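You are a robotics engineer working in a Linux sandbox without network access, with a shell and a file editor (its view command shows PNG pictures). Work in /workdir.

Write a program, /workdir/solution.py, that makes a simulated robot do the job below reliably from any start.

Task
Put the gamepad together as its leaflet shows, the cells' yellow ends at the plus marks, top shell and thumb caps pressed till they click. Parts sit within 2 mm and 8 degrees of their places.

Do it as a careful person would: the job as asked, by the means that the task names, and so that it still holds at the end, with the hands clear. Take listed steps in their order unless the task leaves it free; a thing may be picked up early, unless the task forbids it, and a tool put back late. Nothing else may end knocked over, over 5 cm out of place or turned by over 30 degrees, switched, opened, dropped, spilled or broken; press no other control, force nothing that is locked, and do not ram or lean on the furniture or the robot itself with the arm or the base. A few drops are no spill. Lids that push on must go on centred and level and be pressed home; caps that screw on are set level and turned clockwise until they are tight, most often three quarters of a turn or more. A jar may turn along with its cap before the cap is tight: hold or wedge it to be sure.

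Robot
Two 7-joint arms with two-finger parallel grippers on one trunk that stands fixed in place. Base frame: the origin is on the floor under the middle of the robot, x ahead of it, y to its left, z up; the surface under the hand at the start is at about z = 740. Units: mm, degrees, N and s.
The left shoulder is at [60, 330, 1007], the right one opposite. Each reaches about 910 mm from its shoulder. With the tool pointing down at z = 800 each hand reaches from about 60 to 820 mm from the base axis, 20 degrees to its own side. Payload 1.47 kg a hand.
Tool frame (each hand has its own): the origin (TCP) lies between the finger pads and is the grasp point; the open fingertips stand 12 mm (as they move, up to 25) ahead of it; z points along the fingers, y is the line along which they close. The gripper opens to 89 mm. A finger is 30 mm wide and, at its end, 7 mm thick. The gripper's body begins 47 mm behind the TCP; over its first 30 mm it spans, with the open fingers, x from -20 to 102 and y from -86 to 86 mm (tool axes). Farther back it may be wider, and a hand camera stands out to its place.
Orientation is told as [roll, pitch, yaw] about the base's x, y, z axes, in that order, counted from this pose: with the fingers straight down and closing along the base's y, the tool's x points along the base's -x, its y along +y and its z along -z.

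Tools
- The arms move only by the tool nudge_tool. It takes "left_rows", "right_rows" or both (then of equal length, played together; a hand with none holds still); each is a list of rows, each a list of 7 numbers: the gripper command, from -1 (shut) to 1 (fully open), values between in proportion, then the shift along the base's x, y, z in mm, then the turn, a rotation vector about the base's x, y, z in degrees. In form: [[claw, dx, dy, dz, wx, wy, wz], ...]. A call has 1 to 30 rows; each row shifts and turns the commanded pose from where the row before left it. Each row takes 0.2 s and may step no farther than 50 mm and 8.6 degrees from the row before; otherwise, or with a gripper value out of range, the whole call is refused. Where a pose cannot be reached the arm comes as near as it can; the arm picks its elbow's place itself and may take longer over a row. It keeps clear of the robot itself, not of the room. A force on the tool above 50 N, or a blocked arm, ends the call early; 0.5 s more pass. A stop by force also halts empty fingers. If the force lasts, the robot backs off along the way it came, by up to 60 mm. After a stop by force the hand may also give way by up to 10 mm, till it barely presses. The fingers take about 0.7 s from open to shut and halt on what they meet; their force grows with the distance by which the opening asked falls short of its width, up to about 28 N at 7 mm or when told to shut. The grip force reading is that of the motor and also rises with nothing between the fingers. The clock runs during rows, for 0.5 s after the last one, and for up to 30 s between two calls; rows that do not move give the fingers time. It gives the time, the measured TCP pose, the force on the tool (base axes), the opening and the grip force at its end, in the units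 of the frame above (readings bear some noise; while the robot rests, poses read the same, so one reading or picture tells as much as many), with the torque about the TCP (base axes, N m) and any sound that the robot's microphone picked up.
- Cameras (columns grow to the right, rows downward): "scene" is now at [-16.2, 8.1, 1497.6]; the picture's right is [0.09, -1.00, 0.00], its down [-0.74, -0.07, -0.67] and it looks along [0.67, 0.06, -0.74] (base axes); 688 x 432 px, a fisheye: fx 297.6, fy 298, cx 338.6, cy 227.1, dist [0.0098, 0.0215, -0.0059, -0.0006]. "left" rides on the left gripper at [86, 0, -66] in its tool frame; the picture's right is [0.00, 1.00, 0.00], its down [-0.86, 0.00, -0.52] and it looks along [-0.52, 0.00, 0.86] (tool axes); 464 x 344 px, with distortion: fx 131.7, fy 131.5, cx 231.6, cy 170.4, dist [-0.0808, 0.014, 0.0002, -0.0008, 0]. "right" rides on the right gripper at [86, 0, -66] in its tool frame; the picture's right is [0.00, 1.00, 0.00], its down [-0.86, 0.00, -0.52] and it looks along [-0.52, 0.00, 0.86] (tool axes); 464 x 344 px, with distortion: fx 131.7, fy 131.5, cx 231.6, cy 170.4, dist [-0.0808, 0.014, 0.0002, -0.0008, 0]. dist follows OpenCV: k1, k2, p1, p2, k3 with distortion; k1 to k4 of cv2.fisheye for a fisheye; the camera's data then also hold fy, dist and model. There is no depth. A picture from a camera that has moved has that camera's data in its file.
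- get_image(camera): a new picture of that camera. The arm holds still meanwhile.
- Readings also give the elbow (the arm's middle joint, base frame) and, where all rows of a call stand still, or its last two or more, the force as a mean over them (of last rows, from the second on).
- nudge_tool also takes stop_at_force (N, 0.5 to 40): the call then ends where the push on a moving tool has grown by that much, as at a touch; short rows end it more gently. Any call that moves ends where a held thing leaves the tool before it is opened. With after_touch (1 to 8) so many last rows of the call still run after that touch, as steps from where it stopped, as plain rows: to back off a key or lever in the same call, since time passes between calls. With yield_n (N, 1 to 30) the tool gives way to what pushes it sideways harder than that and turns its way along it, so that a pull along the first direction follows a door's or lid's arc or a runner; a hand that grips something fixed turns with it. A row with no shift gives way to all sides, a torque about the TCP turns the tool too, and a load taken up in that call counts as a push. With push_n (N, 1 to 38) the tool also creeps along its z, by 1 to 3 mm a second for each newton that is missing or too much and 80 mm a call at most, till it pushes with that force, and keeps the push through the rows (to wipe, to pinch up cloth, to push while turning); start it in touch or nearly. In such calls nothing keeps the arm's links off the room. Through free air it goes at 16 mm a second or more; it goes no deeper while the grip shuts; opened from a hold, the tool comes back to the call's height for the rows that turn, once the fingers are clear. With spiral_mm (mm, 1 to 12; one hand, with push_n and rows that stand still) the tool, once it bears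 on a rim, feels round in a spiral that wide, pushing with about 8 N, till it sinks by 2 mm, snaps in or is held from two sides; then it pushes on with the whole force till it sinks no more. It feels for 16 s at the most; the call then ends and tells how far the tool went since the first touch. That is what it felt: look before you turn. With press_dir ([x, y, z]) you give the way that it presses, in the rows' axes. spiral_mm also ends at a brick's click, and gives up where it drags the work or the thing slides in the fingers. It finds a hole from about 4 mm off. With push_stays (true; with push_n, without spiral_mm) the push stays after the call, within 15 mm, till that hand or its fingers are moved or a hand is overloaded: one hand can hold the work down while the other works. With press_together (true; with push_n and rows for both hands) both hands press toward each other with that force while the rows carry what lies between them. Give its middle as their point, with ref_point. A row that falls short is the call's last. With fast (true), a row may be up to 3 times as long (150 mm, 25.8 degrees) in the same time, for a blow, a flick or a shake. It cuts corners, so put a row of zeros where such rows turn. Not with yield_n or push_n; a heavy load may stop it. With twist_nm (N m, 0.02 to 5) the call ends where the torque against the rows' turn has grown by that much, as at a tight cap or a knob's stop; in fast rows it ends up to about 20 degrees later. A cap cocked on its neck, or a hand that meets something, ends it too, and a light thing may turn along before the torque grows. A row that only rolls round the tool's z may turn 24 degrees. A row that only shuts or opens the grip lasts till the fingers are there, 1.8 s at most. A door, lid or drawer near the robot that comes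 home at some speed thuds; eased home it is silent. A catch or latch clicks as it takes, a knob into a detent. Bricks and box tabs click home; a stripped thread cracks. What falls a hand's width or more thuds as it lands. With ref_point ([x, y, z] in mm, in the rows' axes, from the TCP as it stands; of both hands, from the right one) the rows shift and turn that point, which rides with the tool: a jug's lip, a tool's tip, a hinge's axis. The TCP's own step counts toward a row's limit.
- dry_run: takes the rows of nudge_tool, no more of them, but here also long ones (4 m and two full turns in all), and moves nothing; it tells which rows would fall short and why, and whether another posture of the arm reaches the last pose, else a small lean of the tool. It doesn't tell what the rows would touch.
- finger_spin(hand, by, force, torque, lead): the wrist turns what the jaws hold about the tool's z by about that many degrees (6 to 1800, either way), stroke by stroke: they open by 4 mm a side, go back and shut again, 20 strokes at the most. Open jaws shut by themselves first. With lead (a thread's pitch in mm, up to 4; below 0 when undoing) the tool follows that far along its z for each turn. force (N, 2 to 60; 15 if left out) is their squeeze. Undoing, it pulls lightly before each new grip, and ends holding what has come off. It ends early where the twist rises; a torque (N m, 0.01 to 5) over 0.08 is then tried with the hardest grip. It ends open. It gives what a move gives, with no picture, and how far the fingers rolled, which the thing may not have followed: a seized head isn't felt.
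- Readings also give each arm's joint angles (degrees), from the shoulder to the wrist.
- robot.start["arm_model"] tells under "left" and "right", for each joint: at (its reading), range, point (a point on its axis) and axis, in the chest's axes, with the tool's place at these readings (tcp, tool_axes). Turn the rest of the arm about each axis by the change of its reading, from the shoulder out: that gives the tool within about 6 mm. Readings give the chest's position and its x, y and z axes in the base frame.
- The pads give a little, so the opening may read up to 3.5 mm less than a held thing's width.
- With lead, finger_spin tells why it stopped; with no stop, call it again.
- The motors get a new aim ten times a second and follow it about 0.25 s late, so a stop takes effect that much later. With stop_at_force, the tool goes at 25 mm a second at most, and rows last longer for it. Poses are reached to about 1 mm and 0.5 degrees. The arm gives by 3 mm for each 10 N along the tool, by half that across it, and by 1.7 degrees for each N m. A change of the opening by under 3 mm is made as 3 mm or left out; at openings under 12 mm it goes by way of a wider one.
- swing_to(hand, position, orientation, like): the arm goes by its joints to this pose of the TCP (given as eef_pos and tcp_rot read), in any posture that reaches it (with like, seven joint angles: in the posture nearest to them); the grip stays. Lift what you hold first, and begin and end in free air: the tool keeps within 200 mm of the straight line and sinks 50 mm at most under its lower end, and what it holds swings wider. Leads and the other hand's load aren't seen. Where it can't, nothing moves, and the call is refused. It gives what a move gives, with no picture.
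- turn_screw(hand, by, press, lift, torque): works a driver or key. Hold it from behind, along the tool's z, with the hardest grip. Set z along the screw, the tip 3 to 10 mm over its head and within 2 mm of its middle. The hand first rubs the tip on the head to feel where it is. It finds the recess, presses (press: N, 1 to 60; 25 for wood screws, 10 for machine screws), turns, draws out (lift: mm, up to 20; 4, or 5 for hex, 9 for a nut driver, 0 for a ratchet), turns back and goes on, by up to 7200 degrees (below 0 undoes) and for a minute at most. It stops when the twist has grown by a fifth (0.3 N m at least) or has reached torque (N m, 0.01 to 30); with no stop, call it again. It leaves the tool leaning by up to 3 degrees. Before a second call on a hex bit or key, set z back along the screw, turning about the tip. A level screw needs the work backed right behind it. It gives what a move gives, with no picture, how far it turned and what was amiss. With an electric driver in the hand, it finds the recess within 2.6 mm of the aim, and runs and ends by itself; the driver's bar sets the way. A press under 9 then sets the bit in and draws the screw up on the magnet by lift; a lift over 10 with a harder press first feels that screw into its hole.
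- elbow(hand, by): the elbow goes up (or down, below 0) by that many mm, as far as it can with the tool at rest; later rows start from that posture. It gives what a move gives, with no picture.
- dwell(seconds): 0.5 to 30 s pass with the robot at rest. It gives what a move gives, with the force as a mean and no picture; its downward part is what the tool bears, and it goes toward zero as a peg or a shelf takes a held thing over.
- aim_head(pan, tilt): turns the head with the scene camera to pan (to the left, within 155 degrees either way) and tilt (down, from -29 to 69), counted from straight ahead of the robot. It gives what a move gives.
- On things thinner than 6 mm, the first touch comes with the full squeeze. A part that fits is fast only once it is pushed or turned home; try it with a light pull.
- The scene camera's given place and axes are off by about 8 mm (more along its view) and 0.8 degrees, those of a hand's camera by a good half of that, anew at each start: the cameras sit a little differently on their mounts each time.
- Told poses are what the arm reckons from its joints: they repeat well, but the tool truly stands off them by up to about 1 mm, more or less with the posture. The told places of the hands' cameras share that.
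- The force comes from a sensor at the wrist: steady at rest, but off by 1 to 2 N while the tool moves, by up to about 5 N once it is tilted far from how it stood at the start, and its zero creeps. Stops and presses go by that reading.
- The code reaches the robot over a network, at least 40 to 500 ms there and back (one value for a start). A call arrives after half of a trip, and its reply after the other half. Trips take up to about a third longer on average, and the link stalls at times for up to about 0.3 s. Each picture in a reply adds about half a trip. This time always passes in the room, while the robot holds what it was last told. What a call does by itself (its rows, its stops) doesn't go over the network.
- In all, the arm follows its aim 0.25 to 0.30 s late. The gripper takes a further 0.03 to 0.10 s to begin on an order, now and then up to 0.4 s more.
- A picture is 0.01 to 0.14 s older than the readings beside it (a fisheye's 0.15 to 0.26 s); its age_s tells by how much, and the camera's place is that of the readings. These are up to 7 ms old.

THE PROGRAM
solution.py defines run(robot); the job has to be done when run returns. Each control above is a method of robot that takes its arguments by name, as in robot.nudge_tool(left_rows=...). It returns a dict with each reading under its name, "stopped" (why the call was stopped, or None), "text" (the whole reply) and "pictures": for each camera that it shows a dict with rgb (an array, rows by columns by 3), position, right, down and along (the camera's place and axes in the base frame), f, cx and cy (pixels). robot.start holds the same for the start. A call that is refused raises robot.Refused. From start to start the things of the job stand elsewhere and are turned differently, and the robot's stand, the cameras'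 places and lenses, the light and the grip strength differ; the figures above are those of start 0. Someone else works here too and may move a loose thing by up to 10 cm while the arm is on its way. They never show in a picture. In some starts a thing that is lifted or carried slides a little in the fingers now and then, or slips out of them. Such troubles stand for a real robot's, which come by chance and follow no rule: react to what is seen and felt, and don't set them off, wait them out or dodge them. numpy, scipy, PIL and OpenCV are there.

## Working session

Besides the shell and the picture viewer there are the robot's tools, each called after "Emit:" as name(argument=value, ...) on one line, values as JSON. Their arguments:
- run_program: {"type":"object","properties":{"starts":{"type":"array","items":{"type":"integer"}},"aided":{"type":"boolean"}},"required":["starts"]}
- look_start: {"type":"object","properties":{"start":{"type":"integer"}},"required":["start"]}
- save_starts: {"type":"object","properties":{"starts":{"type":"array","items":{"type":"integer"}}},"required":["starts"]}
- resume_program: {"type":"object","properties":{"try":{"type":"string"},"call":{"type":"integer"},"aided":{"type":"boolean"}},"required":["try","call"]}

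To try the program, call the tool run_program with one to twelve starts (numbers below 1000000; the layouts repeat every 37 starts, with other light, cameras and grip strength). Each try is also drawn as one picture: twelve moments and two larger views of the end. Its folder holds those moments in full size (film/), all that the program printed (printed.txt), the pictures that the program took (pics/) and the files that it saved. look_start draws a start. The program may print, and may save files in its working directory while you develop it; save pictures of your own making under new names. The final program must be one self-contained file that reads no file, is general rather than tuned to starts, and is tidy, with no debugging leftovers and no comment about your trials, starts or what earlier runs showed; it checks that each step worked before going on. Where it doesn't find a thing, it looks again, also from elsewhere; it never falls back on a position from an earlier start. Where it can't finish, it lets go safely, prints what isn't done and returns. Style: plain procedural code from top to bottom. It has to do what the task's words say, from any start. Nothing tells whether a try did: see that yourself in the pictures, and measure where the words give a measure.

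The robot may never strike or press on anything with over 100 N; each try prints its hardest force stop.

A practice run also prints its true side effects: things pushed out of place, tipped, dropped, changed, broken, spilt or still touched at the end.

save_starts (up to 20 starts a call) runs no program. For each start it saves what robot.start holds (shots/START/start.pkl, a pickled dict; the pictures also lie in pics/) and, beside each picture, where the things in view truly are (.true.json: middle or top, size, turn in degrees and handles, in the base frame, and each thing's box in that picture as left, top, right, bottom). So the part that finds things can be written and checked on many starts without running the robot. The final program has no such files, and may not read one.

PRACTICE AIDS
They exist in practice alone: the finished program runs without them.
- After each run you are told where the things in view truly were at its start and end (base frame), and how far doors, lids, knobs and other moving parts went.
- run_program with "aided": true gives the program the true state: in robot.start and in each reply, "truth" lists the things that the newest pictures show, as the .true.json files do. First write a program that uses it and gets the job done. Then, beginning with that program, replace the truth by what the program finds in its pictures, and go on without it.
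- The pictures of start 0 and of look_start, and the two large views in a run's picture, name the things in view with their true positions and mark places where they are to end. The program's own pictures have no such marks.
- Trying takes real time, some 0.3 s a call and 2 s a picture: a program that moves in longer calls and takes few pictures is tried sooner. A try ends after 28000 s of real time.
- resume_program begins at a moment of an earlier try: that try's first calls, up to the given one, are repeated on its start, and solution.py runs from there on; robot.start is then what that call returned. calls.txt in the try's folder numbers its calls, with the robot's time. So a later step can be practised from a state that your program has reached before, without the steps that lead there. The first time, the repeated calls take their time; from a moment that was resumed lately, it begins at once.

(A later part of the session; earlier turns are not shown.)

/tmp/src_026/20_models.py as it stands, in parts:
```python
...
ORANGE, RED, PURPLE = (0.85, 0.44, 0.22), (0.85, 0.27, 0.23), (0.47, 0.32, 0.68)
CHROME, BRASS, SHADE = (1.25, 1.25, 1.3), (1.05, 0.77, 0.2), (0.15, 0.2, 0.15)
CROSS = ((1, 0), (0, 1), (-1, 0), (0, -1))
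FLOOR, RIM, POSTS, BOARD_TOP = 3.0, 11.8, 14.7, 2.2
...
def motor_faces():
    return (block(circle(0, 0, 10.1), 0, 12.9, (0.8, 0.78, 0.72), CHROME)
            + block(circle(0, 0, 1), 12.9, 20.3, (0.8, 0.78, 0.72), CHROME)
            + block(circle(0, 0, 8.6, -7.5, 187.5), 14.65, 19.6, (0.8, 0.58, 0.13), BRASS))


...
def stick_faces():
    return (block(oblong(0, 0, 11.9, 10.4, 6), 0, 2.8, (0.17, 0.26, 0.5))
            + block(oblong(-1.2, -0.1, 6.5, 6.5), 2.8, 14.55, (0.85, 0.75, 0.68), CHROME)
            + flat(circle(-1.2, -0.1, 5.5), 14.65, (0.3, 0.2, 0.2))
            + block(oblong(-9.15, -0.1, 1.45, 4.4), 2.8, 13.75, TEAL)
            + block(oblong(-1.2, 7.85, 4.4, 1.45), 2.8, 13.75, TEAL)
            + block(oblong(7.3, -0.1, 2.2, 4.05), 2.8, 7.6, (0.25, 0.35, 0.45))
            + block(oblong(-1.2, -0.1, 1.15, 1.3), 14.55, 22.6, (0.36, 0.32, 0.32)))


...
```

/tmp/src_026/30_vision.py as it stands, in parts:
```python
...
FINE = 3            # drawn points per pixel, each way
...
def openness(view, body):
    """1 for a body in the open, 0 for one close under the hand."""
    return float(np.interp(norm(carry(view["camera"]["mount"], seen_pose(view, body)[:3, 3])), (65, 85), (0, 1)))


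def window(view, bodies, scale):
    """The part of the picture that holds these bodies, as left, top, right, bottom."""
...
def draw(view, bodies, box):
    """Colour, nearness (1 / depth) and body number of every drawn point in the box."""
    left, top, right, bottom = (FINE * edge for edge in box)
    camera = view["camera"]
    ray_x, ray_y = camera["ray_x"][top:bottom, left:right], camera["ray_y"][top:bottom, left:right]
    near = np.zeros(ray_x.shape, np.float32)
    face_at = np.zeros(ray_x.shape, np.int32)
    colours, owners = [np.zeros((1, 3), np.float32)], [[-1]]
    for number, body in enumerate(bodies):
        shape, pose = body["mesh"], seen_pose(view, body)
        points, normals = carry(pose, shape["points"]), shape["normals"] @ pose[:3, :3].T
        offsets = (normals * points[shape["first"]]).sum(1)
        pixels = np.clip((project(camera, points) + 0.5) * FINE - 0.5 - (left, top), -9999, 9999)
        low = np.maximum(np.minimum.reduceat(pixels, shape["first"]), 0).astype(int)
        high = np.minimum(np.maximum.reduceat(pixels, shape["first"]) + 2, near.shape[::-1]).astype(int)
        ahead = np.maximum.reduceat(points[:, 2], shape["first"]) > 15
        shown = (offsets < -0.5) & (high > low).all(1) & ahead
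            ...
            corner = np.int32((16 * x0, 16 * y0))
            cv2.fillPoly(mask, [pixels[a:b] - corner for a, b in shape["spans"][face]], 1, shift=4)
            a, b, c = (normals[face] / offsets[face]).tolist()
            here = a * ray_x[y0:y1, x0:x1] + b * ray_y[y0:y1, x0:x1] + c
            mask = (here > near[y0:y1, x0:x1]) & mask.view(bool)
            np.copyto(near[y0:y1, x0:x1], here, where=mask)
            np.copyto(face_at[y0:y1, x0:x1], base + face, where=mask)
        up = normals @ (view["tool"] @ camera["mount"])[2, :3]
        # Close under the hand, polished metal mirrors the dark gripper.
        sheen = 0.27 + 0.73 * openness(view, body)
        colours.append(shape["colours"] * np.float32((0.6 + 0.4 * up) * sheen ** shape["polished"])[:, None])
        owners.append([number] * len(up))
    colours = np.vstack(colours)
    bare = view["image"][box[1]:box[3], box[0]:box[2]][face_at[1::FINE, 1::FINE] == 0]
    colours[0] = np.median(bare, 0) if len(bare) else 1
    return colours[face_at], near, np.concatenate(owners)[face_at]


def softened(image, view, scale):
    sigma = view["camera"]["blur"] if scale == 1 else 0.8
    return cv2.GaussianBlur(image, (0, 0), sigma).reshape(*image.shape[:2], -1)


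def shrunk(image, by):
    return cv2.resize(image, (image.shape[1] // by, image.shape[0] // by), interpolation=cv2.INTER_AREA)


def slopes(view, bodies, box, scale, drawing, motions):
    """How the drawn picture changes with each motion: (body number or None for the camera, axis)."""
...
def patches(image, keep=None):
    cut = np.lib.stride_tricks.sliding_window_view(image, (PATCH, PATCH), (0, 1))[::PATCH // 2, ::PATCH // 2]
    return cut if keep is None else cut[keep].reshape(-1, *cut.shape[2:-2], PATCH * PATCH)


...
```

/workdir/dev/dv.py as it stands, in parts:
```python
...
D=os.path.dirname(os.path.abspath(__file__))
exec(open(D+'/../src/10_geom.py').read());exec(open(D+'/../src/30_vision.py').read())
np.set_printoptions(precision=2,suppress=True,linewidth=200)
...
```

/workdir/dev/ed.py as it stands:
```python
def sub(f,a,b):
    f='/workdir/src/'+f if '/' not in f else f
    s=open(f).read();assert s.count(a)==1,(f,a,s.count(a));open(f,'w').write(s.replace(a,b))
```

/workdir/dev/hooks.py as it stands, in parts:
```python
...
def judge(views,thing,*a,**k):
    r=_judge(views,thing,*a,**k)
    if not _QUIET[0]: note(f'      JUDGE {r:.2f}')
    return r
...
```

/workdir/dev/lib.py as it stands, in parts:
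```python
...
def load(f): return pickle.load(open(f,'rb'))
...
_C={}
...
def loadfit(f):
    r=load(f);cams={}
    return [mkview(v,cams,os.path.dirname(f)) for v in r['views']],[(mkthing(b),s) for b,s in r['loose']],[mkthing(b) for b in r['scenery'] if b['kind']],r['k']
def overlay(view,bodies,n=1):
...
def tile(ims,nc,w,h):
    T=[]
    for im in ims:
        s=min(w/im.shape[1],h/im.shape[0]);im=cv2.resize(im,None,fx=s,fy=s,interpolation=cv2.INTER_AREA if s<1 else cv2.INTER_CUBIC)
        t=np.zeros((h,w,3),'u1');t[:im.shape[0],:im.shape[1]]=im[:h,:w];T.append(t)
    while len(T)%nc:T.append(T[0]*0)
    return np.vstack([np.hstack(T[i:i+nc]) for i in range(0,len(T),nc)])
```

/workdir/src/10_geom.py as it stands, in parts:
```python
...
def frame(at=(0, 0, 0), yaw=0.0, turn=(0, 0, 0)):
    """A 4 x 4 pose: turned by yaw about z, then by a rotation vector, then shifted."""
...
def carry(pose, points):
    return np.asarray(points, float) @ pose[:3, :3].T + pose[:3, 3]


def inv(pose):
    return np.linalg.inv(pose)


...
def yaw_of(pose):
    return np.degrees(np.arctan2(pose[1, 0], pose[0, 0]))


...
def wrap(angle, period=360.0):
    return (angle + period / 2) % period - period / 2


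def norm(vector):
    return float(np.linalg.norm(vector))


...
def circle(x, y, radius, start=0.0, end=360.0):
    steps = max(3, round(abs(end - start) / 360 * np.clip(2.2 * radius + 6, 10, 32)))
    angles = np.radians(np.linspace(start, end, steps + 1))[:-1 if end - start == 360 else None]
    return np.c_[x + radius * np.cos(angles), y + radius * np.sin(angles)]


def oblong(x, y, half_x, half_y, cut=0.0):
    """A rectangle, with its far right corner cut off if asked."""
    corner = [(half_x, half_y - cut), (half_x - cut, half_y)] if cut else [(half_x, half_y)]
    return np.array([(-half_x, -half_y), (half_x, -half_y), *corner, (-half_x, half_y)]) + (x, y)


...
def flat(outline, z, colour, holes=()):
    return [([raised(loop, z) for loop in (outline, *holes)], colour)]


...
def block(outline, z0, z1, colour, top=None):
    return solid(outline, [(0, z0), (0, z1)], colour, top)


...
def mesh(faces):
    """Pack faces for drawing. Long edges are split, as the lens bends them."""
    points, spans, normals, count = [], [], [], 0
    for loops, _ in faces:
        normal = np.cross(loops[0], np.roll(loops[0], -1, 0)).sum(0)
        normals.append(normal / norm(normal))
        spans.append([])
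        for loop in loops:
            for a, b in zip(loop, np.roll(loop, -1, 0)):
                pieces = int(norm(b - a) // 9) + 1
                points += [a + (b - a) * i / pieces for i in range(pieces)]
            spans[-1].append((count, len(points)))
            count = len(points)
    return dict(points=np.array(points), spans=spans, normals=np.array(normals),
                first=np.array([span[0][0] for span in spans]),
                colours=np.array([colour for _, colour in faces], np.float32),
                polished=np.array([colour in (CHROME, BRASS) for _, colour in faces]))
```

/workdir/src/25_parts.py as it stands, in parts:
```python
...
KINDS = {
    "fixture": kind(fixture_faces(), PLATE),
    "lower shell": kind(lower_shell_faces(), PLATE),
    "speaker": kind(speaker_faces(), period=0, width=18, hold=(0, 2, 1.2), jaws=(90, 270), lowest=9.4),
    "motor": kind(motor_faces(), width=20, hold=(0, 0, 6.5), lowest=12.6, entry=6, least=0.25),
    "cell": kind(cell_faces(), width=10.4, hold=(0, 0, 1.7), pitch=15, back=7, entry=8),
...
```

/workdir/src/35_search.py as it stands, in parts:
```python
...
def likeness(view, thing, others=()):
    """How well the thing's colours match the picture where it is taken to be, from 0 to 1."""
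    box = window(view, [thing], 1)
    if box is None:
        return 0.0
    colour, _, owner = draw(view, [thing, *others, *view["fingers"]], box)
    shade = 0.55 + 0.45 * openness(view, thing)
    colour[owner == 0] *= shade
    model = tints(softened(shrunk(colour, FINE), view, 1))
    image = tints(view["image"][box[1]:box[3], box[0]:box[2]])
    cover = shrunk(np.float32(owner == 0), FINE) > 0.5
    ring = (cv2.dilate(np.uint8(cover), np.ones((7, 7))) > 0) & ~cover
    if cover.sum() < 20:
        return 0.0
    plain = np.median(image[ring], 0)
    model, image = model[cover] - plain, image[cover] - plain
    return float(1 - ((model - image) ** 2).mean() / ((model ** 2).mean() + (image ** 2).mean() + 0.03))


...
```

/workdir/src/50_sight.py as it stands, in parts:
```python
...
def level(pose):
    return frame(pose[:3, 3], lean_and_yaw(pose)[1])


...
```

```bash
cd /workdir && cp -r src /tmp/src_027 && cat > dev/ev.py <<'E'
# usage: ev.py kind runs... : every stored view with that kind in a fit, scored against truth
from lib import *
import lib
NAMES={'speaker':'speaker','motor':'rumble motor','cell':'battery cell','board':'gamepad board','stick module':'plug-in stick module','direction pad':'direction pad','menu strip':'menu key strip','button pad':'button pad','top shell':'top shell','thumb cap':'red thumb cap'}
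def cases(kd,runs):
    for run in [r for a in runs for r in sorted(glob.glob(f'/workdir/runs/{a}*'))]:
        lib._C.clear();done=set()
        for f in sorted(glob.glob(run+'/fit*.pkl')):
            r=load(f);b,sp=r['loose'][0]
            if b['kind']!=kd or not isinstance(r['views'][0]['pic'],int): continue
            key=tuple(v['pic'] for v in r['views'])
            if key in done: continue
            done.add(key)
            V,L,S,k=loadfit(f);th=L[0][0];v=V[-1]
            pose=v['tool']@th['pose'] if b['hand'] else th['pose']
            T=[t for t in v['truth'] or [] if t['name']==NAMES[kd]]
            if not T: continue
            t=min(T,key=lambda t:norm(t['centre'][:2]-pose[:2,3]))
            if norm(t['centre'][:2]-pose[:2,3])>6: continue
            if b['hand']: what='held'
            elif t['tilt']>2: continue
            elif t['foot_top_z'][0]>KINDS[kd]['level']+2: what='seat'
            elif len(V)==2: what='pick'
            else: continue
            if what!='held': th['pivot']=frame((0,0,th['height']/2))
            yield what,f,V,th,S,t
def err(v,th,t):
    pose=v['tool']@th['pose'] if th['hand'] else th['pose']
    e=inv(level(v['tool']))[:3,:3]@(carry(pose,(0,0,th['height']/2))-t['centre'])
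    return [*e,wrap(yaw_of(pose)-t['yaw'],th['period'] or 1e-3)]
if __name__=='__main__':
    kd=sys.argv[1];R={};rng=np.random.default_rng(0)
    for what,f,V,th,S,t in cases(kd,sys.argv[2:]):
        p0=frame((*t['centre'][:2],t['foot_top_z'][0]),t['yaw'])@frame((*rng.normal(0,.7,2),0),rng.normal(0,3))
        if what=='pick':
            for nm,views in (('nadir',V[:1]),('hover',V[1:]),('both',V)):
                th['pose']=p0.copy();j=judge(views,th,(3,3,0,0,0,8),S);R.setdefault(nm,[]).append(err(views[-1],th,t)+[j,likeness(views[-1],th,S)])
        elif what=='seat':
            th['pose']=p0.copy();j=judge(V[-1:],th,(2,2,0,0,0,5),S);R.setdefault(what,[]).append(err(V[-1],th,t)+[j,likeness(V[-1],th,S)])
        else:
            p0=th['pose'].copy();R.setdefault('held0',[]).append(err(V[0],th,t)+[0,0])
            for d in (1,3):
                th['pose']=p0.copy();j=judge(V,th,d*np.array([0.4,0.3,0.7,1,1.5,2]),S);R.setdefault(what+str(d),[]).append(err(V[0],th,t)+[j,likeness(V[-1],th,S)])
    for k,A in R.items():
        A=np.array(A);print(f'{k:6}',len(A),'mean',A.mean(0).round(2),'sd',A.std(0).round(2),'min',A[:,-2:].min(0).round(2),'maxyaw',abs(A[:,3]).max().round(1))
E
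cd dev && export OMP_NUM_THREADS=1 OPENBLAS_NUM_THREADS=1 && (time python3 ev.py motor 02 > /tmp/m0.txt &  python3 ev.py 'stick module' 02 > /tmp/s0.txt; wait); cat /tmp/m0.txt /tmp/s0.txt
```

```text
nadir  54 mean [ 0.29 -0.01  0.15  0.53  2.    0.9 ] sd [0.54 0.49 0.   2.64 0.45 0.02] min [1.03 0.86] maxyaw 7.6
hover  54 mean [-1.01  0.28  0.15 -1.31  1.9   0.82] sd [1.71 0.56 0.   1.51 0.56 0.07] min [0.2  0.59] maxyaw 4.3
both   54 mean [0.19 0.05 0.15 0.46 1.65 0.8 ] sd [0.56 0.51 0.   2.   0.46 0.07] min [0.35 0.58] maxyaw 5.2
held0  27 mean [ 0.41  0.02 -0.04  1.    0.    0.  ] sd [0.62 0.36 0.96 3.16 0.   0.  ] min [0. 0.] maxyaw 8.6
held1  27 mean [ 0.39  0.1  -0.49  0.98  1.11  0.81] sd [0.6  0.37 0.95 2.79 0.32 0.05] min [0.37 0.61] maxyaw 8.7
held3  27 mean [ 0.96  0.33 -1.02  0.39  1.24  0.83] sd [0.62 0.38 1.05 2.23 0.33 0.06] min [0.39 0.6 ] maxyaw 6.2
seat   46 mean [ 0.15 -0.09  0.15 -0.39  1.67  0.83] sd [1.41 0.54 0.   2.06 0.94 0.11] min [-0.11  0.6 ] maxyaw 5.6
nadir  23 mean [ 0.31  0.1  -0.7   0.25  1.47  0.88] sd [0.58 0.42 0.   0.36 0.11 0.02] min [1.2  0.83] maxyaw 0.9
hover  23 mean [ 1.34 -0.15 -0.7  -0.22  1.47  0.89] sd [0.68 0.54 0.   0.52 0.1  0.02] min [1.27 0.85] maxyaw 1.4
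both   23 mean [ 0.42  0.07 -0.7   0.3   1.43  0.89] sd [0.57 0.42 0.   0.36 0.1  0.02] min [1.25 0.84] maxyaw 1.2
held0  24 mean [ 0.38 -0.76  0.14  0.06  0.    0.  ] sd [0.61 0.56 1.37 0.51 0.   0.  ] min [0. 0.] maxyaw 1.5
held1  24 mean [ 0.35 -0.59  0.03 -0.28  0.54  0.75] sd [0.61 0.59 0.92 0.77 0.1  0.03] min [0.36 0.68] maxyaw 1.9
held3  24 mean [ 0.29 -0.51 -0.09 -1.28  0.62  0.76] sd [0.7  0.67 0.56 3.82 0.11 0.03] min [0.46 0.67] maxyaw 11.7
seat   63 mean [ 0.46 -0.12 -0.7   0.57  0.98  0.81] sd [0.65 0.8  0.   2.1  0.22 0.06] min [0.41 0.63] maxyaw 6.4
real	0m28.600s
user	0m27.531s
sys	0m0.264s
```

```bash
cd /workdir/dev && export OMP_NUM_THREADS=1 OPENBLAS_NUM_THREADS=1 && python3 - <<'E'
from ed import sub
sub('10_geom.py','polished=np.array([colour in (CHROME, BRASS) for _, colour in faces]))','polish=np.array([POLISHED.index(colour) + 1 if colour in POLISHED else 0 for _, colour in faces]))')
sub('20_models.py','CHROME, BRASS, SHADE = (1.25, 1.25, 1.3), (1.05, 0.77, 0.2), (0.15, 0.2, 0.15)\n','''SHADE = (0.15, 0.2, 0.15)
POLISHED = CHROME, CHROME_SIDE, BRASS, BRASS_SIDE = (
    (1.25, 1.25, 1.3), (1.25, 1.22, 1.13), (1.2, 0.9, 0.25), (1.2, 0.85, 0.2))
''')
sub('20_models.py','''    return (block(circle(0, 0, 10.1), 0, 12.9, (0.8, 0.78, 0.72), CHROME)
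            + block(circle(0, 0, 1), 12.9, 20.3, (0.8, 0.78, 0.72), CHROME)
            + block(circle(0, 0, 8.6, -7.5, 187.5), 14.65, 19.6, (0.8, 0.58, 0.13), BRASS))''','''    return (block(circle(0, 0, 10.1), 0, 12.9, CHROME_SIDE, CHROME)
            + block(circle(0, 0, 1), 12.9, 20.3, CHROME_SIDE, CHROME)
            + block(circle(0, 0, 8.6, -7.5, 187.5), 14.65, 19.6, BRASS_SIDE, BRASS))''')
sub('20_models.py','(0.85, 0.75, 0.68), CHROME)','CHROME_SIDE, CHROME)')
sub('30_vision.py','''    colours, owners = [np.zeros((1, 3), np.float32)], [[-1]]
''','''    colours, owners, metals = [np.zeros((1, 3), np.float32)], [[-1]], [[0]]
''')
sub('30_vision.py','''        # Close under the hand, polished metal mirrors the dark gripper.
        sheen = 0.27 + 0.73 * openness(view, body)
        colours.append(shape["colours"] * np.float32((0.6 + 0.4 * up) * sheen ** shape["polished"])[:, None])
        owners.append([number] * len(up))
    colours = np.vstack(colours)
    bare = view["image"][box[1]:box[3], box[0]:box[2]][face_at[1::FINE, 1::FINE] == 0]
    colours[0] = np.median(bare, 0) if len(bare) else 1
''','''        colours.append(shape["colours"] * np.float32(0.6 + 0.4 * up)[:, None])
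        owners.append([number] * len(up))
        metals.append((shape["polish"] + number * len(POLISHED)) * (shape["polish"] > 0))
    colours, metals = np.vstack(colours), np.concatenate(metals)
    image, seen = view["image"][box[1]:box[3], box[0]:box[2]], face_at[1::FINE, 1::FINE]
    # Polished metal is as bright as what it mirrors, so its brightness is taken from the picture.
    for metal in set(metals[np.unique(seen)]) - {0}:
        where = metals[seen] == metal
        colours[metals == metal] *= np.clip(np.median(image[where][:, 0] / colours[seen[where], 0]), 0.15, 1.2)
    colours[0] = np.median(image[seen == 0], 0) if (seen == 0).any() else 1
''')
sub('35_search.py','''    shade = 0.55 + 0.45 * openness(view, thing)
    colour[owner == 0] *= shade
''','''    colour[owner == 0] *= 0.55 + 0.45 * openness(view, thing)
''')
E
(python3 ev.py motor 02 > /tmp/m1.txt &  python3 ev.py 'stick module' 02 > /tmp/s1.txt; wait); cat /tmp/m1.txt /tmp/s1.txt
```

```text
nadir  54 mean [0.37 0.07 0.15 1.63 2.45 0.94] sd [0.6  0.51 0.   2.38 0.4  0.02] min [1.56 0.82] maxyaw 7.5
hover  54 mean [-1.18  0.25  0.15 -0.99  2.27  0.87] sd [1.72 0.52 0.   1.48 0.16 0.01] min [1.87 0.85] maxyaw 4.4
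both   54 mean [0.18 0.05 0.15 0.86 2.   0.85] sd [0.55 0.51 0.   1.88 0.26 0.03] min [1.44 0.77] maxyaw 4.6
held0  27 mean [ 0.41  0.02 -0.04  1.    0.    0.  ] sd [0.62 0.36 0.96 3.16 0.   0.  ] min [0. 0.] maxyaw 8.6
held1  27 mean [ 0.29  0.21 -0.39  1.    0.82  0.77] sd [0.56 0.39 0.63 2.61 0.3  0.03] min [0.32 0.7 ] maxyaw 6.7
held3  27 mean [ 0.15  0.34 -0.21  0.57  0.86  0.77] sd [0.65 0.45 0.49 1.63 0.31 0.03] min [0.37 0.71] maxyaw 4.9
seat   46 mean [-0.02 -0.11  0.15 -0.42  2.38  0.89] sd [1.35 0.56 0.   2.02 0.42 0.05] min [1.48 0.73] maxyaw 5.0
nadir  23 mean [ 0.3   0.04 -0.7   0.18  1.5   0.89] sd [0.56 0.4  0.   0.42 0.1  0.02] min [1.24 0.84] maxyaw 0.9
hover  23 mean [ 1.23 -0.11 -0.7  -0.17  1.53  0.9 ] sd [0.68 0.53 0.   0.5  0.07 0.02] min [1.38 0.87] maxyaw 1.1
both   23 mean [ 0.44  0.02 -0.7   0.17  1.49  0.89] sd [0.57 0.42 0.   0.37 0.08 0.02] min [1.34 0.85] maxyaw 0.8
held0  24 mean [ 0.38 -0.76  0.14  0.06  0.    0.  ] sd [0.61 0.56 1.37 0.51 0.   0.  ] min [0. 0.] maxyaw 1.5
held1  24 mean [ 0.   -0.7  -0.78 -1.36  0.7   0.76] sd [0.6  0.57 1.16 0.87 0.07 0.02] min [0.55 0.7 ] maxyaw 2.7
held3  24 mean [-0.45 -0.86 -1.13 -4.48  0.73  0.75] sd [0.6  0.63 0.77 2.31 0.09 0.04] min [0.56 0.68] maxyaw 9.7
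seat   63 mean [ 0.47  0.03 -0.7   0.44  0.96  0.81] sd [0.63 0.94 0.   1.95 0.18 0.06] min [0.45 0.59] maxyaw 5.3
```

```bash
cd /workdir/dev && export OMP_NUM_THREADS=1 OPENBLAS_NUM_THREADS=1 && cat > vw.py <<'E'
# usage: vw.py kind what n runs... : picture + overlay at the true pose
from ev import *
ims=[]
for what,f,V,th,S,t in cases(sys.argv[1],sys.argv[4:]):
    if what!=sys.argv[2]: continue
    v=V[-1]
    if what=='held': judge(V,th,3*np.array([0.4,0.3,0.7,1,1.5,2]),S)
    else:
        th['pose']=frame((*t['centre'][:2],t['foot_top_z'][0]),t['yaw']);judge([v],th,(2,2,0,0,0,5),S)
    o=overlay(v,[th]+S)
    if what=='held': o=[np.clip(x*1.6,0,255).astype('u1') for x in o]
    print(f[-22:],np.round(err(v,th,t),1),round(th['score'],2));ims+=o
    if len(ims)>=2*int(sys.argv[3]): break
cv2.imwrite('a.png',tile(ims,4,330,330))
E
python3 vw.py 'stick module' held 6 027
```

```text
/027_start5/fit032.pkl [-0.5  0.  -1.9 -3.2] 0.33
/027_start5/fit036.pkl [-0.7 -0.6 -0.6 -4.2] 0.36
027_start50/fit031.pkl [-0.7 -0.8 -1.7 -3.8] 0.29
027_start50/fit035.pkl [ 0.2 -0.2  1.6 -2.2] 0.39
027_start50/fit037.pkl [-1.  -1.5 -0.3 -6.7] 0.37
027_start50/fit040.pkl [-0.4 -0.4 -1.2 -2.2] 0.31
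```

View /workdir/dev/a.png

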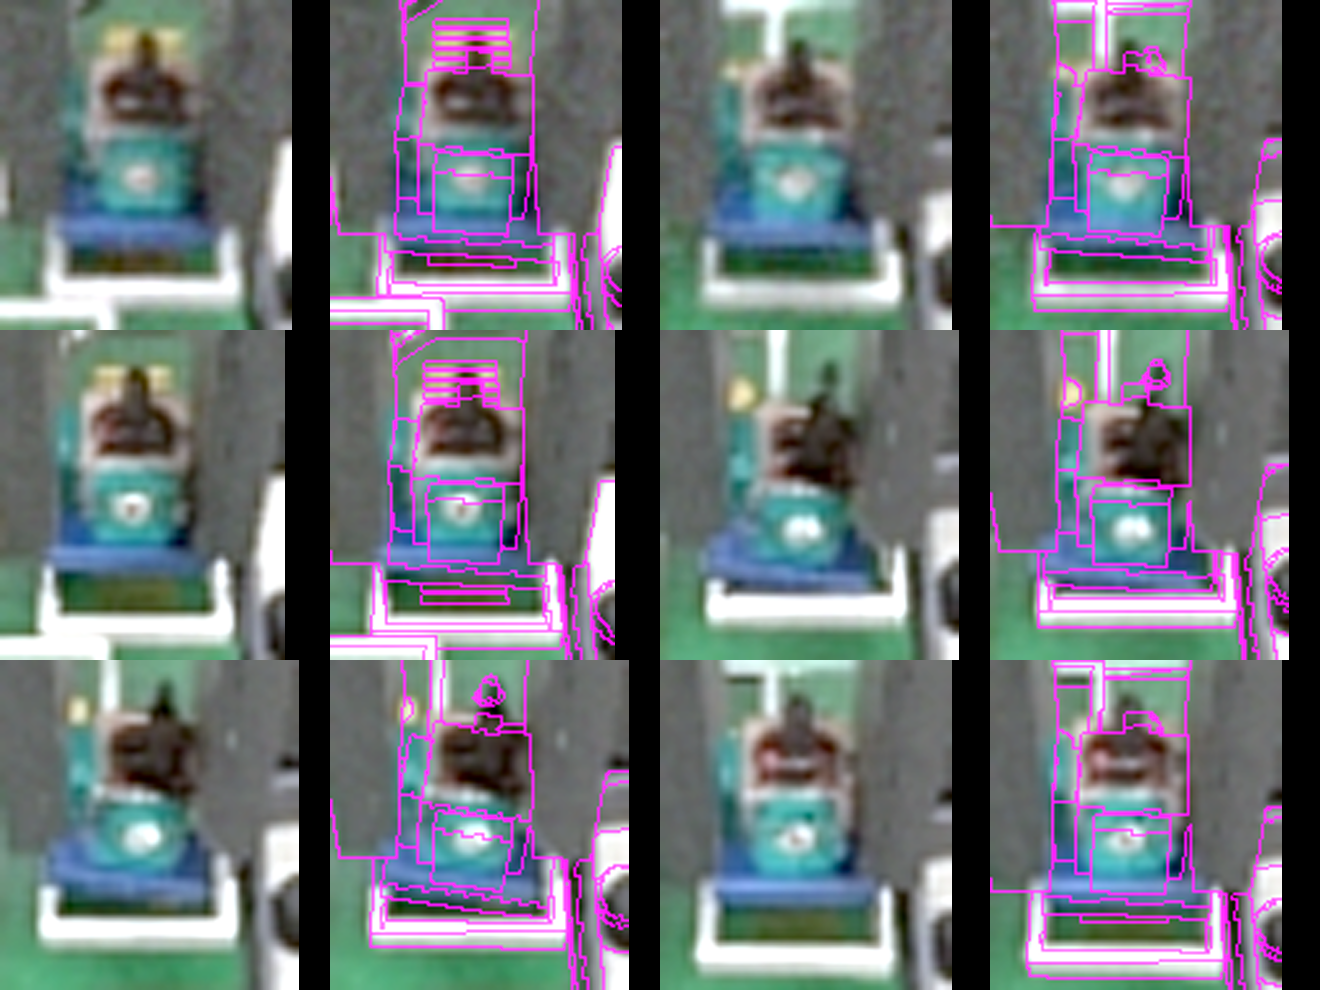

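```bash
cd /workdir/dev && export OMP_NUM_THREADS=1 OPENBLAS_NUM_THREADS=1 && cat shape.py | head -80; python3 - <<'E'
from ev import *
ims=[]
for what,f,V,th,S,t in cases('stick module',['027_start50','027_start6','026_start54']):
    if what=='held': continue
    th['pose']=frame((*t['centre'][:2],t['foot_top_z'][0]),t['yaw']);judge(V,th,(2,2,0,0,0,5),S)
    for v in V: ims+=overlay(v,[th]+S)[:1]
cv2.imwrite('a.png',tile(ims[:20],5,270,270))
E
```

```text
from dv import *
import dv
def visible(v,b,maxd=125):
    c=carry(seen_pose(v,b),[0,0,8]);uv=project(v['camera'],c)
    return c[2]>30 and norm(c)<maxd and 40<uv[0]<425 and 15<uv[1]<195
def shapefit(V,B,iters=3,sp=(5,5,1,0,0,3),only=None,sig=1.0,mount=False,scen=()):
    names={b['name'] for b in B}
    idx=[i for i,o in enumerate(OWN) if o in names or (o=='outline' and names&{'lower','top'})]
    if only: idx=[i for i in idx if OWN[i] in only]
    v0=np.array([VAL[i] for i in idx])
    for it in range(iters):
        var=[]
        for i in idx:
            pair=[]
            h=3. if (OWN[i]=='outline' and (abs(VAL[i])>100 or i==3)) or (OWN[i]=='motor' and i==OWN.index('motor')+1) else .2
            for s in(-h,h):
                VAL[i]+=s;ms={n:mesh(getattr(dv,n)()) for n in names if n==OWN[i] or OWN[i]=='outline'};VAL[i]-=s
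                pair.append([dict(b,mesh=ms.get(b['name'],b['mesh'])) for b in B])
            var.append((pair,2*h))
        mot=[(n,a) for n in range(len(B)) for a in range(6) if sp[a]]+([(None,a) for a in range(6)] if mount else [])
        N=len(idx)+len(mot);H=np.zeros((N,N));g=np.zeros(N);cost=0
        for v in V:
            box=window(v,B,1)
            if box is None: continue
            ex=list(scen)+v['fingers']
            dr=draw(v,B+ex,box);M=softened(shrunk(dr[0],3),v,1);I=v['image'][box[1]:box[3],box[0]:box[2]]
            bg=dr[0][dr[2]<0][:1]
            def rd(bs):
                d=draw(v,bs+ex,box)
                if len(bg): d[0][d[2]<0]=bg[0]
                return softened(shrunk(d[0],3),v,1)
            J=np.stack([(rd(p[1])-rd(p[0]))/h for p,h in var],-1)
            Jp=slopes(v,B+ex,box,1,dr,mot);J=np.concatenate([J,Jp],-1)
            cover=shrunk(np.float32((dr[2]>=0)&(dr[2]<len(B))),3)
            keep=(patches(np.abs(Jp).max((2,3)))[...,2:-2,2:-2].max((2,3))>.004)&(patches(cover).mean((2,3))>.1)
            if keep.sum()<3: continue
            M,I,J=patches(M,keep),patches(I,keep),patches(J,keep)
            e=np.clip(I.mean((1,2))/M.mean((1,2)),.4,1.5)[:,None,None]
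            M,I,J=(p-p.mean(-1,keepdims=True) for p in(M,I,J))
            pw=(M*M).sum(-1,keepdims=True)+.05;a=np.maximum(((M*I).sum(-1,keepdims=True)+.05*e)/pw,.15);r=I-a*M
            J=a[...,None]*(J-M[:,:,None]*((J@M[...,None])/pw[...,None]))
            w=1/(.02**2+(r*r).mean((1,2)))/60;cost+=np.log(1/(w*60*.02**2)).sum()
            J=(np.moveaxis(J,2,3)*np.sqrt(w)[:,None,None,None]).reshape(-1,N);r=(r*np.sqrt(w)[:,None,None]).ravel()
            H+=J.T@J;g+=J.T@r
        pr=np.r_[[1/(sig*h/.4)**2 for _,h in var],[1/sp[a]**2 if n is not None else 1 for n,a in mot]]
        cur=np.r_[np.array([VAL[i] for i in idx])-v0,np.zeros(len(mot))]
        st=np.linalg.solve(H+np.diag(pr),g-pr*cur)*1.3
        for k,i in enumerate(idx): VAL[i]+=st[k]
        for k,(n,a) in enumerate(mot):
            t=np.zeros(6);t[a]=st[len(idx)+k]
            if n is None: V[0]['camera']['mount']=V[0]['camera']['mount']@frame(t[:3],turn=t[3:])
            else: B[n]['pose']=B[n]['pose']@frame(t[:3],turn=t[3:])
        for b in B:b['mesh']=mesh(getattr(dv,b['name'])())
        print(names,it,round(cost),np.abs(st).max().round(2),[(b['pose'][:3,3].round(2),round(yaw_of(b['pose']),2)) for b in B],flush=True)
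    src=open(D+'/models_v.py').read();c=iter(range(9999))
    def rep(m):
        i=next(c);return 'v(%.2f)'%VAL[i] if i in idx else m.group(0)
    open(D+'/models_v.py','w').write(PAT.sub(rep,src))
def palette(V,B):
    acc={}
    for v in V:
        box=window(v,B,1)
        if box is None: continue
        col,near,own=draw(v,B+v['fingers'],box);I=v['image'][box[1]:box[3],box[0]:box[2]]
        c=col[1::3,1::3];g=c.sum(2);k=np.ones((3,3),'u1');ok=(cv2.dilate(g,k)-cv2.erode(g,k)<.02)&(own[1::3,1::3]>=0)&(own[1::3,1::3]<len(B))
        for u in np.unique(c[ok].round(2),axis=0):
            acc.setdefault(tuple(u.tolist()),[]).append(I[ok&(c.round(2)==u).all(2)])
    for u,x in acc.items():
        x=np.vstack(x)
        if len(x)>25: print('   ',B[0]['name'],np.array(u),len(x),np.median(x,0),x.std(0).mean().round(2))
```

View /workdir/dev/a.png

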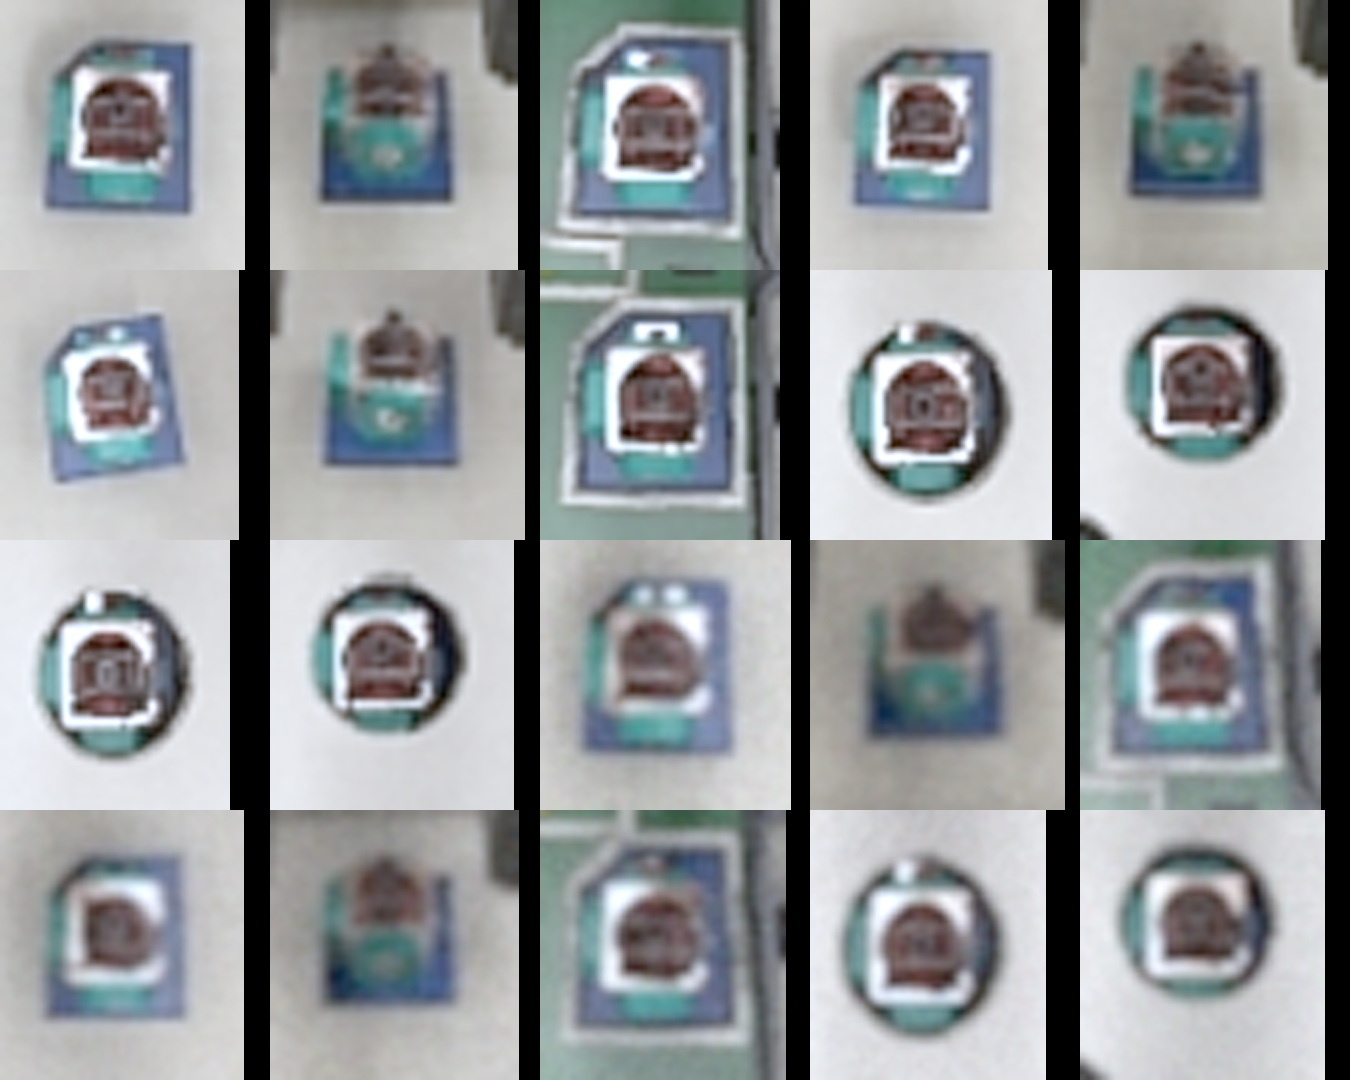

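```bash
cd /workdir/dev && export OMP_NUM_THREADS=1 OPENBLAS_NUM_THREADS=1 && cat > sh3.py <<'E'
# shape fit over many stored cases, each with a pose of its own
from ev import *
import re
PAT=re.compile(r'\b([vc])\((-?[\d.]+)\)')
def optimise(kd,src,runs,iters=4,maxn=40):
    M=PAT.findall(src);val=np.array([float(b) for _,b in M]);H0=np.array([.2 if a=='v' else .03 for a,_ in M]);SG=np.array([1. if a=='v' else .15 for a,_ in M]);v0=val.copy()
    def text(val,plain=False):
        it=iter(val);return PAT.sub(lambda m:('%.2f'%next(it)) if plain else m.group(1)+'(%.2f)'%next(it),src)
    def make(val):
        it=iter(val);return mesh(eval(PAT.sub(lambda m:'(%.4f)'%next(it),src)))
    C=[];cnt={}
    for what,f,V,th,S,t in cases(kd,runs):
        if t['tilt']>1.5: continue
        if len(V)==2 and what=='seat': what='hole'
        cnt[what]=cnt.get(what,0)+1
        if cnt[what]>maxn: continue
        true=frame((*t['centre'][:2],t['foot_top_z'][0]),t['yaw'])
        if what=='held':
            p=inv(V[0]['tool'])@true;th['pose']=p@frame((0,0,0));th['pivot']=frame((0,0,8));sp=(.8,.8,.5,.7,.7,.5)
        else:
            true[2,3]=th['pose'][2,3];th['pose']=true;sp=(.8,.8,0,0,0,.5)
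        C.append(dict(what=what,V=V,th=th,S=S,sp=sp,tr=np.zeros(6)))
    print(cnt)
    n=len(val)
    for it in range(iters):
        base=make(val);var=[make(val+H0[i]*np.eye(n)[i]) for i in range(n)];var2=[make(val-H0[i]*np.eye(n)[i]) for i in range(n)]
        HH=np.diag(1/SG**2);gg=-(val-v0)/SG**2;cost={};back=[]
        for c in C:
            th=c['th'];th['mesh']=base;ax=np.flatnonzero(c['sp']);mot=[(0,a) for a in ax];N=n+len(mot);H=np.zeros((N,N));g=np.zeros(N)
            for v in c['V']:
                box=window(v,[th],1)
                if box is None: continue
                ex=[s for s in c['S'] if s['kind'] not in('fixture',)]+v['fingers']
                dr=draw(v,[th]+ex,box);Mo=softened(shrunk(dr[0],3),v,1);I=v['image'][box[1]:box[3],box[0]:box[2]]
                rest=draw(v,ex,box) if ex else None;bg=dr[0][dr[2]<0][:1]
                def rd(m):
                    d=draw(v,[dict(th,mesh=m)]+(v['fingers'] if th['hand'] else [s for s in ex if s.get('kind')=='top shell']),box);front=(d[2]==0)&(d[1]>=rest[1]);col=rest[0].copy()
                    if len(bg): col[rest[2]<0]=bg[0]
                    col[front]=d[0][front];return softened(shrunk(col,3),v,1)
                J=np.stack([(rd(a)-rd(b))/(2*h) for a,b,h in zip(var,var2,H0)],-1)
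                Jp=slopes(v,[th]+ex,box,1,dr,mot);J=np.concatenate([J,Jp],-1)
                cover=shrunk(np.float32(dr[2]==0),3)
                keep=(patches(np.abs(Jp).max((2,3)))[...,2:-2,2:-2].max((2,3))>.004)&(patches(cover).mean((2,3))>.1)
                if keep.sum()<3: continue
                Mo,I,J=patches(Mo,keep),patches(I,keep),patches(J,keep)
                e=np.clip(I.mean((1,2))/Mo.mean((1,2)),.4,1.5)[:,None,None]
                Mo,I,J=(p-p.mean(-1,keepdims=True) for p in(Mo,I,J))
                pw=(Mo*Mo).sum(-1,keepdims=True)+.05;a=np.maximum(((Mo*I).sum(-1,keepdims=True)+.05*e)/pw,.15);r=I-a*Mo
                J=a[...,None]*(J-Mo[:,:,None]*((J@Mo[...,None])/pw[...,None]))
                w=1/(.02**2+(r*r).mean((1,2)))/60;cost.setdefault(c['what'],[]).append(np.log(1/(w*60*.02**2)).mean())
                J=(np.moveaxis(J,2,3)*np.sqrt(w)[:,None,None,None]).reshape(-1,N);r=(r*np.sqrt(w)[:,None,None]).ravel()
                H+=J.T@J;g+=J.T@r
            pr=1/np.array(c['sp'])[ax]**2*4;D=np.linalg.inv(H[n:,n:]+np.diag(pr));gp=g[n:]-pr*c['tr'][ax]
            HH+=H[:n,:n]-H[:n,n:]@D@H[n:,:n];gg+=g[:n]-H[:n,n:]@D@gp;back.append((ax,D,gp,H[n:,:n]))
        st=np.clip(np.linalg.solve(HH+np.diag(np.diag(HH))*.02,gg)*1.3,-4*H0,4*H0);val=val+st
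        for c,(ax,D,gp,B) in zip(C,back):
            t=np.zeros(6);t[ax]=D@(gp-B@st);c['tr']+=t;th=c['th'];th['pose']=th['pose']@th['pivot']@frame(t[:3],turn=t[3:])@inv(th['pivot'])
        print(it,{k:round(float(np.mean(x)),3) for k,x in cost.items()},np.abs(st/H0).max().round(1),{k:np.mean([c['tr'] for c in C if c['what']==k],0).round(1).tolist() for k in cost},flush=True)
    print(text(val))
E
cat > o_stick.py <<'E'
from sh3 import *
optimise('stick module','''(block(oblong(0, 0, v(11.9), v(10.4), v(6)), 0, v(2.8), (c(0.17), c(0.26), c(0.5)), (c(0.3), c(0.38), c(0.65)))
 + block(oblong(v(-1.2), v(-0.1), v(6.5), v(6.5)), 2.8, v(14.3), CHROME_SIDE, CHROME)
 + flat(np.vstack([circle(v(-0.8), v(-0.1), v(5.3), -90, 90), [(v(-6.3), v(5)), (v(-6.3), v(-5))]]), v(14.9), (c(0.36), c(0.25), c(0.24)))
 + block(oblong(v(-9.15), v(-0.1), v(1.45), v(4.4)), 2.8, v(13.75), (c(0.2), c(0.62), c(0.56)), (c(0.25), c(0.65), c(0.6)))
 + block(oblong(v(-1.2), v(7.85), v(4.4), v(1.45)), 2.8, v(13.75), (c(0.2), c(0.62), c(0.56)), (c(0.25), c(0.65), c(0.6)))
 + block(oblong(v(-10.6), v(-0.1), v(0.4), v(1.6)), v(7.2), v(10), (c(1), c(1), c(1)))
 + block(oblong(v(7.3), v(-0.1), v(2.2), v(4.05)), 2.8, v(7.6), (c(0.3), c(0.45), c(0.5)))
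 + block(oblong(v(-1.2), v(-0.1), v(1.15), v(1.3)), 14.55, v(22.6), (c(0.3), c(0.28), c(0.28))))''',['026','027','025_start54'],5,12)
E
cat > o_motor.py <<'E'
from sh3 import *
optimise('motor','''(block(circle(0, 0, v(10.1)), 0, v(12.9), CHROME_SIDE, CHROME)
 + block(circle(0, 0, v(1)), 12.9, v(20.3), (c(1.1), c(1.1), c(1.1)))
 + block(circle(v(0), v(0), v(8.6), 7*v(-1.07), 180 + 7*v(1.07)), v(14.65), v(19.6), BRASS_SIDE, BRASS))''',['026','027','020'],5,25)
E
(time python3 o_stick.py > /tmp/s1.txt 2>&1 & python3 o_motor.py > /tmp/m1.txt 2>&1; wait); cat /tmp/m1.txt /tmp/s1.txt
```

```text
{'pick': 28, 'held': 26, 'seat': 18, 'hole': 22}
0 {'pick': 2.421, 'held': 2.242, 'seat': 3.324, 'hole': 3.137} 3.0 {'pick': [-0.0, -0.0, 0.0, 0.0, 0.0, 0.0], 'held': [-0.1, -0.0, 0.1, -0.0, -0.0, 0.0], 'seat': [0.0, -0.1, 0.0, 0.0, 0.0, 0.0], 'hole': [0.1, -0.0, 0.0, 0.0, 0.0, -0.0]}
1 {'pick': 2.29, 'held': 2.161, 'seat': 3.013, 'hole': 2.995} 4.0 {'pick': [-0.0, 0.0, 0.0, 0.0, 0.0, 0.0], 'held': [-0.1, -0.1, 0.1, -0.0, 0.0, 0.0], 'seat': [0.1, -0.1, 0.0, 0.0, 0.0, 0.0], 'hole': [0.1, -0.1, 0.0, 0.0, 0.0, -0.0]}
2 {'pick': 2.275, 'held': 2.117, 'seat': 2.966, 'hole': 2.958} 4.0 {'pick': [-0.0, 0.0, 0.0, 0.0, 0.0, 0.0], 'held': [-0.1, -0.0, 0.1, -0.0, -0.0, 0.0], 'seat': [0.1, -0.1, 0.0, 0.0, 0.0, 0.0], 'hole': [0.2, -0.1, 0.0, 0.0, 0.0, -0.0]}
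3 {'pick': 2.297, 'held': 2.14, 'seat': 3.003, 'hole': 2.972} 4.0 {'pick': [-0.0, 0.0, 0.0, 0.0, 0.0, 0.0], 'held': [-0.1, -0.0, 0.1, -0.1, 0.0, 0.0], 'seat': [0.1, -0.1, 0.0, 0.0, 0.0, 0.0], 'hole': [0.1, -0.1, 0.0, 0.0, 0.0, -0.0]}
4 {'pick': 2.27, 'held': 2.122, 'seat': 2.954, 'hole': 2.948} 4.0 {'pick': [-0.0, 0.0, 0.0, 0.0, 0.0, 0.0], 'held': [-0.1, -0.0, 0.1, -0.0, -0.0, 0.0], 'seat': [0.1, -0.1, 0.0, 0.0, 0.0, -0.0], 'hole': [0.1, -0.1, 0.0, 0.0, 0.0, -0.0]}
(block(circle(0, 0, v(9.71)), 0, v(12.90), CHROME_SIDE, CHROME)
 + block(circle(0, 0, v(0.61)), 12.9, v(19.75), (c(1.07), c(1.23), c(1.43)))
 + block(circle(v(-0.03), v(0.10), v(7.93), 7*v(-1.52), 180 + 7*v(1.45)), v(14.28), v(19.92), BRASS_SIDE, BRASS))
{'pick': 11, 'held': 8, 'seat': 10, 'hole': 11}
0 {'pick': 3.109, 'held': 2.488, 'seat': 3.791, 'hole': 4.369} 4.0 {'pick': [0.4, 0.0, 0.0, 0.0, 0.0, 0.0], 'held': [-0.2, -0.1, -0.1, 0.0, -0.0, -0.0], 'seat': [0.2, 0.1, 0.0, 0.0, 0.0, 0.0], 'hole': [-0.1, 0.1, 0.0, 0.0, 0.0, -0.0]}
1 {'pick': 2.57, 'held': 2.381, 'seat': 3.563, 'hole': 4.092} 4.0 {'pick': [0.4, -0.0, 0.0, 0.0, 0.0, 0.0], 'held': [-0.2, -0.1, -0.0, 0.0, 0.0, -0.0], 'seat': [0.1, 0.1, 0.0, 0.0, 0.0, -0.0], 'hole': [-0.2, 0.0, 0.0, 0.0, 0.0, -0.0]}
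2 {'pick': 2.409, 'held': 2.357, 'seat': 3.478, 'hole': 4.022} 4.0 {'pick': [0.4, -0.0, 0.0, 0.0, 0.0, 0.0], 'held': [0.0, -0.1, 0.0, 0.0, 0.0, -0.0], 'seat': [0.1, 0.1, 0.0, 0.0, 0.0, -0.0], 'hole': [-0.1, 0.1, 0.0, 0.0, 0.0, -0.0]}
3 {'pick': 2.332, 'held': 2.286, 'seat': 3.47, 'hole': 4.01} 3.8 {'pick': [0.4, -0.1, 0.0, 0.0, 0.0, 0.0], 'held': [0.2, -0.0, 0.0, 0.0, 0.0, -0.0], 'seat': [0.1, 0.1, 0.0, 0.0, 0.0, -0.0], 'hole': [-0.1, 0.0, 0.0, 0.0, 0.0, -0.0]}
4 {'pick': 2.326, 'held': 2.255, 'seat': 3.461, 'hole': 3.996} 4.0 {'pick': [0.4, -0.1, 0.0, 0.0, 0.0, 0.0], 'held': [0.3, -0.0, 0.1, 0.0, 0.1, 0.0], 'seat': [0.1, 0.1, 0.0, 0.0, 0.0, -0.0], 'hole': [-0.1, 0.0, 0.0, 0.0, 0.0, -0.0]}
(block(oblong(0, 0, v(12.07), v(10.49), v(5.42)), 0, v(2.89), (c(0.59), c(0.63), c(0.68)), (c(0.09), c(0.13), c(0.28)))
 + block(oblong(v(-0.89), v(0.29), v(6.37), v(6.31)), 2.8, v(14.49), CHROME_SIDE, CHROME)
 + flat(np.vstack([circle(v(-0.91), v(-0.18), v(5.21), -90, 90), [(v(-6.05), v(4.02)), (v(-6.14), v(-5.01))]]), v(15.62), (c(0.13), c(0.07), c(0.09)))
 + block(oblong(v(-8.97), v(0.06), v(1.24), v(4.67)), 2.8, v(13.74), (c(0.19), c(0.47), c(0.53)), (c(0.11), c(0.44), c(0.42)))
 + block(oblong(v(-1.40), v(8.54), v(4.62), v(1.47)), 2.8, v(14.43), (c(0.09), c(0.22), c(0.27)), (c(0.14), c(0.42), c(0.41)))
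 + block(oblong(v(-10.01), v(0.30), v(0.40), v(1.84)), v(7.87), v(11.46), (c(0.99), c(1.02), c(0.99)))
 + block(oblong(v(7.66), v(0.25), v(1.63), v(4.16)), 2.8, v(6.99), (c(0.25), c(0.39), c(0.40)))
 + block(oblong(v(-1.52), v(0.03), v(2.70), v(1.65)), 14.55, v(23.17), (c(0.15), c(0.12), c(0.14))))
real	1m37.295s
user	1m35.149s
sys	0m0.879s
```

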